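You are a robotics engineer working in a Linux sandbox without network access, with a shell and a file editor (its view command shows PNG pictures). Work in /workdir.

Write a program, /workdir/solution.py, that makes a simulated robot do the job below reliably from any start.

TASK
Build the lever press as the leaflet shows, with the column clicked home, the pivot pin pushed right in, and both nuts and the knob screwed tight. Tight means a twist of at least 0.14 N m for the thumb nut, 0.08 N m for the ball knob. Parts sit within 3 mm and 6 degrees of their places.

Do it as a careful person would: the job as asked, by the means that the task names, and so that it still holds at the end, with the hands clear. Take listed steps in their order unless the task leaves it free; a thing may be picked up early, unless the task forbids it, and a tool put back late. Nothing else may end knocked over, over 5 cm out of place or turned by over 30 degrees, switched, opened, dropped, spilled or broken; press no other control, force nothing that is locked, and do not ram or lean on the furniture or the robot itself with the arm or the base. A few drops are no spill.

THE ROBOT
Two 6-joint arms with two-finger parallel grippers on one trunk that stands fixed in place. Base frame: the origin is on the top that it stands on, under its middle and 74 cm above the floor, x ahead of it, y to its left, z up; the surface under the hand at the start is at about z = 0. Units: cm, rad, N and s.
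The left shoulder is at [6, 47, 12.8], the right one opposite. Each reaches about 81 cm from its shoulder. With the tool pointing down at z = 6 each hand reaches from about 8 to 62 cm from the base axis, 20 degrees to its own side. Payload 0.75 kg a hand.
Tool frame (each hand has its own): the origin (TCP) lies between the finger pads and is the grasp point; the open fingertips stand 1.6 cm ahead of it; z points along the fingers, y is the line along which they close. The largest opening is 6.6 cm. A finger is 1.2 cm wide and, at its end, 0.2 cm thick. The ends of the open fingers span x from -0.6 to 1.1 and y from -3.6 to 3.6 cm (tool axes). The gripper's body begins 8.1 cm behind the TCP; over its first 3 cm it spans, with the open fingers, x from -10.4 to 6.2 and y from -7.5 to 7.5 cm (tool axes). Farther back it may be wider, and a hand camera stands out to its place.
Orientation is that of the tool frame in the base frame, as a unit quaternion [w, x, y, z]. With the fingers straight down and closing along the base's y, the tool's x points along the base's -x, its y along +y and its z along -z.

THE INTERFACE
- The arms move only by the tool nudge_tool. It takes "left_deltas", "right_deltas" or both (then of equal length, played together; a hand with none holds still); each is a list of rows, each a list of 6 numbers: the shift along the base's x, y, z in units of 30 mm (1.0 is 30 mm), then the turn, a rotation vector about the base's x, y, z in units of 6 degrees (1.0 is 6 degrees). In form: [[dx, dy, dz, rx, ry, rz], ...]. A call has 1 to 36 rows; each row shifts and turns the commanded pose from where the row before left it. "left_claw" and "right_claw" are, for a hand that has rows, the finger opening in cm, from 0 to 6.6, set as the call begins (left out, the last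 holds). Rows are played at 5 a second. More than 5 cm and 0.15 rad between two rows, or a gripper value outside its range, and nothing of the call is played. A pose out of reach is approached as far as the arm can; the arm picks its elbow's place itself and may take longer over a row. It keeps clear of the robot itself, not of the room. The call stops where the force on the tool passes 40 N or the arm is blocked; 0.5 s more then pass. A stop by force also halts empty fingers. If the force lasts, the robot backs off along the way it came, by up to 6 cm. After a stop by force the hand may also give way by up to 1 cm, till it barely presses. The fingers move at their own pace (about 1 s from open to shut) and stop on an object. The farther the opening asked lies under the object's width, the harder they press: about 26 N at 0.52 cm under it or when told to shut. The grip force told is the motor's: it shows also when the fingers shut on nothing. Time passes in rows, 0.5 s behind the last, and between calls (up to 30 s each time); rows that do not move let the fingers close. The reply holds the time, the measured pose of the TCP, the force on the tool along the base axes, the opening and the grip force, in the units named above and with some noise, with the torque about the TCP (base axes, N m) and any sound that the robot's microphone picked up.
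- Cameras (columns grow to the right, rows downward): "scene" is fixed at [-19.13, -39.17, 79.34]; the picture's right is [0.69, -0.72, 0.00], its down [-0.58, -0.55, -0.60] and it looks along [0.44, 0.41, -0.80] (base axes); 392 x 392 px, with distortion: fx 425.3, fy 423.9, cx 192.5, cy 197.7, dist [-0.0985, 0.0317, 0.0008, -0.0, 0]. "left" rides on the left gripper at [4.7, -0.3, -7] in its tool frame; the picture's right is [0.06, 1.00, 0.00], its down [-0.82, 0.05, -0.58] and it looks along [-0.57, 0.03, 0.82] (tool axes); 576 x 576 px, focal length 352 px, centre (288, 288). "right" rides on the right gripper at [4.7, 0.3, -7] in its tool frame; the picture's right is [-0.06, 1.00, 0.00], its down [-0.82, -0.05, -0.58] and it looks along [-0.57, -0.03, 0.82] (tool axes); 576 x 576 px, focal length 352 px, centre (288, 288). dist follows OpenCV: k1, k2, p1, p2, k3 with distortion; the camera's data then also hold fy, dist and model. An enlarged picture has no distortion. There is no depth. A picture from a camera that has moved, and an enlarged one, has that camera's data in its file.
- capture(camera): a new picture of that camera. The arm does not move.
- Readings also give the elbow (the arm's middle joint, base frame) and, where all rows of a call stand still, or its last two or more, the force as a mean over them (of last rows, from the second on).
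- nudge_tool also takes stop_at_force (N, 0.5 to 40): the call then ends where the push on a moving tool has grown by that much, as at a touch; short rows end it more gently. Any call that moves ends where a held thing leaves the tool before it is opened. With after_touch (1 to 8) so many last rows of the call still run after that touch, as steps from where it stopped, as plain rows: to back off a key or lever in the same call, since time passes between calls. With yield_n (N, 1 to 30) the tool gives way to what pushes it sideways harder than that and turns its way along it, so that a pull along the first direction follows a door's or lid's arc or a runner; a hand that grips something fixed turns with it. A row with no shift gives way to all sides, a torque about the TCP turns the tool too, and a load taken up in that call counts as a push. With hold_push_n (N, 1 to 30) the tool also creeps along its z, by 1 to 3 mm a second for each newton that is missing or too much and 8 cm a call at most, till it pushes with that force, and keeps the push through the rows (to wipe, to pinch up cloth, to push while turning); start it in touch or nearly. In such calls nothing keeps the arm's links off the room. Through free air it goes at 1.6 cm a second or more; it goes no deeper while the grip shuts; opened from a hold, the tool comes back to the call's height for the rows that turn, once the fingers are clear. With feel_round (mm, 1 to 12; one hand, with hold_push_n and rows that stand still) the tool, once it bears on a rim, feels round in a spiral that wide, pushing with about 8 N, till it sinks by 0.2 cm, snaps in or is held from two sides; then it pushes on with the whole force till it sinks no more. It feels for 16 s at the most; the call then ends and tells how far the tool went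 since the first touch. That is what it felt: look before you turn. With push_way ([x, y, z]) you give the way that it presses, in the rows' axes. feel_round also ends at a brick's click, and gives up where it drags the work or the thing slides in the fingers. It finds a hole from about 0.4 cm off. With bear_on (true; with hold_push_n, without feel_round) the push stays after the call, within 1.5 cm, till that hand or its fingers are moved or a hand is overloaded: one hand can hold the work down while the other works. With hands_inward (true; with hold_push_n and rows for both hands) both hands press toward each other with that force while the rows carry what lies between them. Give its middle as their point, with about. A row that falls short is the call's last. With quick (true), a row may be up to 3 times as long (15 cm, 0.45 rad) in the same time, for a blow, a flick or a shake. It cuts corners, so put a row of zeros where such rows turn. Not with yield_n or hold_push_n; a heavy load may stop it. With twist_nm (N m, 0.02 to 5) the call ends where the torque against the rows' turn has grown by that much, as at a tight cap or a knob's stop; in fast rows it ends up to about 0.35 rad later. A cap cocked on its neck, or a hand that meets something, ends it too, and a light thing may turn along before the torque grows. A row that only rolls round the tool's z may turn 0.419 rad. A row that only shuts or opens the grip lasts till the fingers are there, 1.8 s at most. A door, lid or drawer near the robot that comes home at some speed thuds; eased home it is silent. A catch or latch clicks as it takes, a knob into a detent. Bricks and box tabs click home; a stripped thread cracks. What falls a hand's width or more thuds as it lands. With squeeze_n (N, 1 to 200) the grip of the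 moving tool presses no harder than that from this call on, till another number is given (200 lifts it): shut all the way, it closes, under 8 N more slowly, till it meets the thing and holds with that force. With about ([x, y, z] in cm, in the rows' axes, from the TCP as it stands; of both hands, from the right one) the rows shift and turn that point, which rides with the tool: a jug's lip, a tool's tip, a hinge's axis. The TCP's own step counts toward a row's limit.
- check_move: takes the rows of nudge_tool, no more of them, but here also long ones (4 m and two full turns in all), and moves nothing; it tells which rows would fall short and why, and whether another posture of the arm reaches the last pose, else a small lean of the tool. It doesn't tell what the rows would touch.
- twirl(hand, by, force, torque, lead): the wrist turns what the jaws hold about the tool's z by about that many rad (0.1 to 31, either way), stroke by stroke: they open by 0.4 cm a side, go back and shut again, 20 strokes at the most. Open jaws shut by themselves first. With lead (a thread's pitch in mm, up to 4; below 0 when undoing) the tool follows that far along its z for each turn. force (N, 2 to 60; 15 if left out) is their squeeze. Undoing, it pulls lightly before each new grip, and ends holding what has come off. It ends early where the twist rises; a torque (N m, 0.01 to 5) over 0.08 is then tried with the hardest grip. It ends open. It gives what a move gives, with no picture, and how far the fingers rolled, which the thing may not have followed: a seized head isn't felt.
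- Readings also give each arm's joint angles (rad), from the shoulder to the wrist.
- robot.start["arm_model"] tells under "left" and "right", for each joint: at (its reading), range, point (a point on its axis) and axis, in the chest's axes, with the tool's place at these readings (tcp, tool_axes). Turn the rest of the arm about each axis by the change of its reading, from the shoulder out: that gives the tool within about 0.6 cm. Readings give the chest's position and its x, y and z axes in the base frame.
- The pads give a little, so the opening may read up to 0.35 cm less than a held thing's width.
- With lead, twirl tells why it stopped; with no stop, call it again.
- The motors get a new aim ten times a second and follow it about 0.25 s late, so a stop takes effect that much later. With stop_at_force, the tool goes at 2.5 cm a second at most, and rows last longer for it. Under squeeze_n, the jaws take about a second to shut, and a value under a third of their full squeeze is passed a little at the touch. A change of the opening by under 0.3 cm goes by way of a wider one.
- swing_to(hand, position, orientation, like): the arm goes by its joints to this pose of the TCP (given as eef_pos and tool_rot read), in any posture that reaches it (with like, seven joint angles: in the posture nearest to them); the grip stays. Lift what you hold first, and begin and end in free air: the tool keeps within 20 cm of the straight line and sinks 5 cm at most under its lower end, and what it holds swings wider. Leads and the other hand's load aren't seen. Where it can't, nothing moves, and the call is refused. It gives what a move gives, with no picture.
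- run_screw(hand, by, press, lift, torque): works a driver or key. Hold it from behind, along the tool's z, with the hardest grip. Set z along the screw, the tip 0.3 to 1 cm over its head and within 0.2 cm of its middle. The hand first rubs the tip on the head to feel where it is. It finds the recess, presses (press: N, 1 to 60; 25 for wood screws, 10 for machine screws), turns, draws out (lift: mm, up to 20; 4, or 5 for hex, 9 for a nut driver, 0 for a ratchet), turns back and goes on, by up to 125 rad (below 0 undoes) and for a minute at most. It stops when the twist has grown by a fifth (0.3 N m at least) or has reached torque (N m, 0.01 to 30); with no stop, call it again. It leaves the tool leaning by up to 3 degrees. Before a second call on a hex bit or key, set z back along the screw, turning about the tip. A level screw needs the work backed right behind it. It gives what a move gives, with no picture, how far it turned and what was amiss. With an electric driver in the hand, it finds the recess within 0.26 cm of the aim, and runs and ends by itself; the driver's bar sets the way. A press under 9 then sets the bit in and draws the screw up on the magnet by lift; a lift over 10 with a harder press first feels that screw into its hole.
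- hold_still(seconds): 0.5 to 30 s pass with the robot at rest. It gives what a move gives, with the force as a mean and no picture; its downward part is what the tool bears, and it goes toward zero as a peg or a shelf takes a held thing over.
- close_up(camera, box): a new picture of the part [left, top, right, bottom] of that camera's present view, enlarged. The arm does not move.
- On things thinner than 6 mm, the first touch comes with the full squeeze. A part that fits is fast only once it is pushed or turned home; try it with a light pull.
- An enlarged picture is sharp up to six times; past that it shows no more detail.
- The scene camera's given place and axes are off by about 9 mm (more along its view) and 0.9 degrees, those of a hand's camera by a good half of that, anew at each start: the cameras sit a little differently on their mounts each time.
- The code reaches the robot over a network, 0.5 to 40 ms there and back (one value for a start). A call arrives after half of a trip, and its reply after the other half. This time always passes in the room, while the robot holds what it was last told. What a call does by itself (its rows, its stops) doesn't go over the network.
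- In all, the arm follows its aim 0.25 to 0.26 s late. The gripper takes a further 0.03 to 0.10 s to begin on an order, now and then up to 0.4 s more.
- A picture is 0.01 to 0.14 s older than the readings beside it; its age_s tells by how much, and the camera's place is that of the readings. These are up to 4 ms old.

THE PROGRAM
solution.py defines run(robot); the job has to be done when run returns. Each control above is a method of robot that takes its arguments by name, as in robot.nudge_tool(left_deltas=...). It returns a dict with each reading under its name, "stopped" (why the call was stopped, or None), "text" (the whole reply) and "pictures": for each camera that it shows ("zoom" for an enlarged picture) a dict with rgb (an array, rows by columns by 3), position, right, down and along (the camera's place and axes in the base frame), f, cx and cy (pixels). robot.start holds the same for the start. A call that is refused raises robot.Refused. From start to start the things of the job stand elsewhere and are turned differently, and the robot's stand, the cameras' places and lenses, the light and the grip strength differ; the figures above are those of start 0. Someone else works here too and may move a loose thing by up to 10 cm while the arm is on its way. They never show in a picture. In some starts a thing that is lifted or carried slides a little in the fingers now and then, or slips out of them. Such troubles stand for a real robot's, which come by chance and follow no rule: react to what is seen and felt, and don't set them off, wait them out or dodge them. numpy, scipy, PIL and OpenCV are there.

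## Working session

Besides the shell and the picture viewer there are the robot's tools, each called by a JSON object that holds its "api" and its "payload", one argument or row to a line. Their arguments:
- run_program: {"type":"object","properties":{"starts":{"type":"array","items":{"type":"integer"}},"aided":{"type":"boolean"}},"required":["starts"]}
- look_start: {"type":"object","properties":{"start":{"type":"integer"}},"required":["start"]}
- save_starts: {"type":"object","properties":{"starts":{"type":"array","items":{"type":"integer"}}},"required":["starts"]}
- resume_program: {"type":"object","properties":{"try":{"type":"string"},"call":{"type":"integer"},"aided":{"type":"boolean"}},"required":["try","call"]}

Start 0 reads:
t: 0.0
left_eef_pos: [32.43, 14.31, 21.59]
left_tool_rot: [-0.003, 0.0, 1.0, 0.005]
left_wrist_force: [-0.3, 0.2, -0.1]
left_ft_torque: [-0.01, 0.04, -0.01]
left_width: 6.61
left_gripper_force: 0.0
left_joint angles: [0.89, 0.216, 0.0, 1.33, 0.0, 1.607, 0.89]
left_elbow: [13.84, 37.76, 40.61]
right_eef_pos: [33.58, -11.24, 21.53]
right_tool_rot: [-0.004, 0.0, 1.0, -0.005]
right_wrist_force: [-0.3, 0.5, -1.4]
right_ft_torque: [0.03, 0.03, 0.01]
right_width: 6.58
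right_gripper_force: 0.1
right_joint angles: [0.915, 0.337, 0.0, 1.155, 0.0, 1.663, 0.913]
right_elbow: [15.6, -34.63, 39.24]
chest position: [-0.0, -0.01, 12.81]
chest axes: [[1.0, 0.0, 0.0], [0.0, 1.0, 0.0], [0.0, 0.0, 1.0]]
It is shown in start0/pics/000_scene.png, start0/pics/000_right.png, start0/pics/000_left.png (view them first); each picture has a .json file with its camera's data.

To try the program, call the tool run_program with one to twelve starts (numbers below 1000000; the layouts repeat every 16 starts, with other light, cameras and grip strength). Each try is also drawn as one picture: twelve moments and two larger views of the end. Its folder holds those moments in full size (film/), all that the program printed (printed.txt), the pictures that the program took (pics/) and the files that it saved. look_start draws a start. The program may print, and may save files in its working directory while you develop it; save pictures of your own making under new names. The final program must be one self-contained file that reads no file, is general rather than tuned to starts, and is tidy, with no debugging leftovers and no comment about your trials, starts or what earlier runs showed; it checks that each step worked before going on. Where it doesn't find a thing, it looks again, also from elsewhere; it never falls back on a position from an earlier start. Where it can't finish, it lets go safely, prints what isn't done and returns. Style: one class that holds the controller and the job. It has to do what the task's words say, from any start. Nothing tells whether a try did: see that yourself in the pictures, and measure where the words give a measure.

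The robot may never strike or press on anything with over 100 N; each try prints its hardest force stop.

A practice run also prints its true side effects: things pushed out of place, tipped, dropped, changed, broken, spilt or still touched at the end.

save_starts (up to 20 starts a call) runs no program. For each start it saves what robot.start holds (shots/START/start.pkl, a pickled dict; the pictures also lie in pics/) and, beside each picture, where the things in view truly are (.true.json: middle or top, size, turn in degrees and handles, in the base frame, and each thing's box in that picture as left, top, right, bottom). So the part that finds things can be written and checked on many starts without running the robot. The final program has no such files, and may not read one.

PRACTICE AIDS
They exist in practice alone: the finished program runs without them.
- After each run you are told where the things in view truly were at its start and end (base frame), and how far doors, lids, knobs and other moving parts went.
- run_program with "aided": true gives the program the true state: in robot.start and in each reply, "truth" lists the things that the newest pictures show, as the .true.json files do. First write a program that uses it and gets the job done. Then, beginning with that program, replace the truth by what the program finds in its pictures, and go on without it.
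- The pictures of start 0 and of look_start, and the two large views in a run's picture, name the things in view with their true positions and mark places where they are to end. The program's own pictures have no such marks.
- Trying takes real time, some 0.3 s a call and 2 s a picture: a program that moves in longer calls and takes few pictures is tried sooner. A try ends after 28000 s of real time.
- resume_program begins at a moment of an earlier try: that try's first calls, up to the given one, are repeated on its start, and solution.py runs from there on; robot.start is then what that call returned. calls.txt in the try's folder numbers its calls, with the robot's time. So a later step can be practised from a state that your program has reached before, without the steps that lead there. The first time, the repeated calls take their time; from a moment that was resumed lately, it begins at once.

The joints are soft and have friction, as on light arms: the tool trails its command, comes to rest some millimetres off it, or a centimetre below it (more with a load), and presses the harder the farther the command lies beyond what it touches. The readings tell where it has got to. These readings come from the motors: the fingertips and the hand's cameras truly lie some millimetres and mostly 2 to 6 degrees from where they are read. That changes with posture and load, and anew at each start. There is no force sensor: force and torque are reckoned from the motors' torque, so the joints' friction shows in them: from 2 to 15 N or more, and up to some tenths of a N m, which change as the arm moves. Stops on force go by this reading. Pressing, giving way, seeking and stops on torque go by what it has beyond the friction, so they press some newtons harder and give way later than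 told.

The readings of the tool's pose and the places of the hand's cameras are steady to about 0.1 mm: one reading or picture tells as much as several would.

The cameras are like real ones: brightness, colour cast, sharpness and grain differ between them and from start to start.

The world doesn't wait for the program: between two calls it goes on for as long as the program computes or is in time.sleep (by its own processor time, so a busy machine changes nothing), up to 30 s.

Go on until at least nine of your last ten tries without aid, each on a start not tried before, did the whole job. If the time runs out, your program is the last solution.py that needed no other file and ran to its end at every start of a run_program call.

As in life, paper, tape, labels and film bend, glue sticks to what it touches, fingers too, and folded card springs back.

```bash
cd /workdir; ls -laR . | head -50; nproc; free -g; python3 -c "import cv2, scipy, numpy; print(cv2.__version__, scipy.__version__, numpy.__version__)"; for f in start0/pics/*.json; do echo $f; cat $f; echo; done
```

```text
.:
total 16
drwxr-xr-x  4 agent agent 4096 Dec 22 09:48 .
drwxr-xr-x 22 root  root  4096 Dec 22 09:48 ..
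drwxr-xr-x  2 agent agent 4096 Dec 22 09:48 pics
drwxr-xr-x  3 agent agent 4096 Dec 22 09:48 start0

./pics:
total 8
drwxr-xr-x 2 agent agent 4096 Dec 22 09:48 .
drwxr-xr-x 4 agent agent 4096 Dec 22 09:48 ..

./start0:
total 12
drwxr-xr-x 3 agent agent 4096 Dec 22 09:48 .
drwxr-xr-x 4 agent agent 4096 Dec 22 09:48 ..
drwxr-xr-x 2 agent agent 4096 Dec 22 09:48 pics

./start0/pics:
total 1012
drwxr-xr-x 2 agent agent   4096 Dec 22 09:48 .
drwxr-xr-x 3 agent agent   4096 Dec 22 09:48 ..
-rw-r--r-- 1 agent agent    194 Jan  1  1970 000_left.json
-rw-r--r-- 1 agent agent 393664 Jan  1  1970 000_left.png
-rw-r--r-- 1 agent agent    197 Jan  1  1970 000_right.json
-rw-r--r-- 1 agent agent 393184 Jan  1  1970 000_right.png
-rw-r--r-- 1 agent agent    273 Jan  1  1970 000_scene.json
-rw-r--r-- 1 agent agent 224289 Jan  1  1970 000_scene.png
2
               total        used        free      shared  buff/cache   available
Mem:               3           0           3           0           0           3
Swap:              0           0           0
4.12.0 1.16.1 2.3.5
start0/pics/000_left.json
{"position": [27.73, 14.03, 28.55], "right": [-0.0613, 0.998, 0.0095], "down": [0.8195, 0.0449, 0.5713], "along": [0.5697, 0.0428, -0.8207], "f": 352.4, "cx": 288.0, "cy": 288.0, "age_s": 0.042}
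start0/pics/000_right.json
{"position": [28.86, -10.83, 28.45], "right": [0.0582, 0.9983, -0.0121], "down": [0.8207, -0.0409, 0.5699], "along": [0.5684, -0.043, -0.8216], "f": 352.4, "cx": 288.0, "cy": 288.0, "age_s": 0.041}
start0/pics/000_scene.json
{"position": [-19.13, -39.17, 79.34], "right": [0.6893, -0.7244, 0.0], "down": [-0.5792, -0.5511, -0.6006], "along": [0.4351, 0.4141, -0.7995], "f": 425.3, "cx": 192.5, "cy": 197.7, "fy": 423.9, "dist": [-0.0985, 0.0317, 0.0008, -0.0, 0], "model": "radial", "age_s": 0.084}
```

View /workdir/start0/pics/000_scene.png

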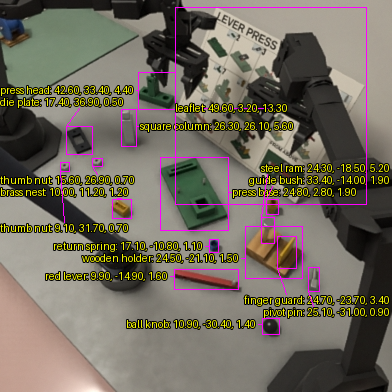

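View /workdir/start0/pics/000_right.png

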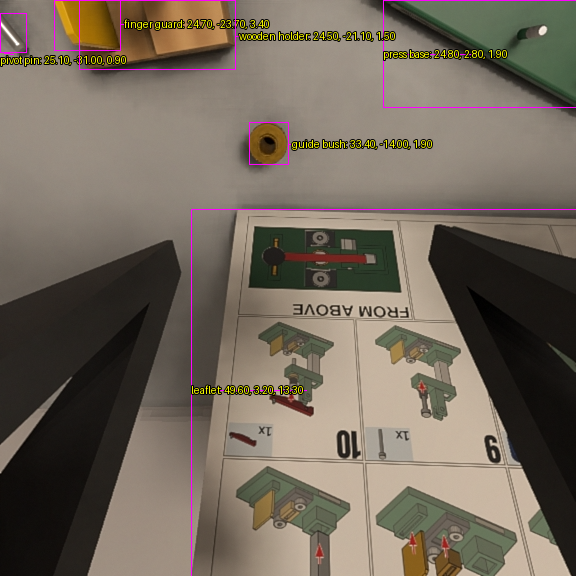

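View /workdir/start0/pics/000_left.png

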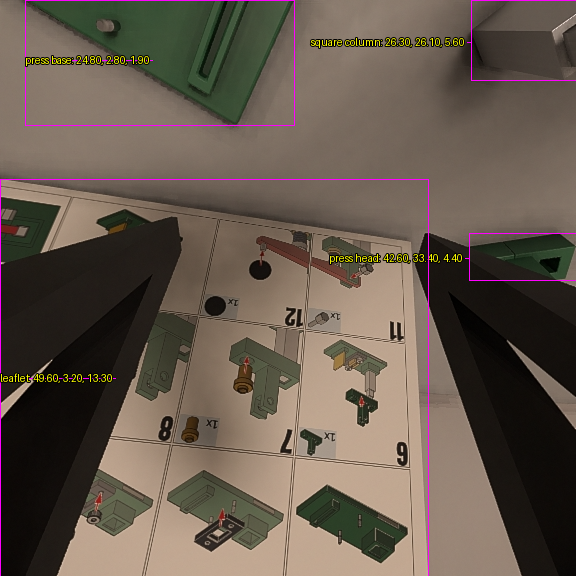

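{"api": "save_starts", "payload": {
  "starts": [0,1,2,3,4,5,6,7,8,9,10,11,12,13,14,15]
}}

```text
shots/0: start.pkl, pics/000_scene.true.json, pics/000_right.true.json, pics/000_left.true.json
shots/1: start.pkl, pics/000_scene.true.json, pics/000_right.true.json, pics/000_left.true.json
shots/2: start.pkl, pics/000_scene.true.json, pics/000_right.true.json, pics/000_left.true.json
shots/3: start.pkl, pics/000_scene.true.json, pics/000_right.true.json, pics/000_left.true.json
shots/4: start.pkl, pics/000_scene.true.json, pics/000_right.true.json, pics/000_left.true.json
shots/5: start.pkl, pics/000_scene.true.json, pics/000_right.true.json, pics/000_left.true.json
shots/6: start.pkl, pics/000_scene.true.json, pics/000_right.true.json, pics/000_left.true.json
shots/7: start.pkl, pics/000_scene.true.json, pics/000_right.true.json, pics/000_left.true.json
shots/8: start.pkl, pics/000_scene.true.json, pics/000_right.true.json, pics/000_left.true.json
shots/9: start.pkl, pics/000_scene.true.json, pics/000_right.true.json, pics/000_left.true.json
shots/10: start.pkl, pics/000_scene.true.json, pics/000_right.true.json, pics/000_left.true.json
shots/11: start.pkl, pics/000_scene.true.json, pics/000_right.true.json, pics/000_left.true.json
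shots/12: start.pkl, pics/000_scene.true.json, pics/000_right.true.json, pics/000_left.true.json
shots/13: start.pkl, pics/000_scene.true.json, pics/000_right.true.json, pics/000_left.true.json
shots/14: start.pkl, pics/000_scene.true.json, pics/000_right.true.json, pics/000_left.true.json
shots/15: start.pkl, pics/000_scene.true.json, pics/000_right.true.json, pics/000_left.true.json
```

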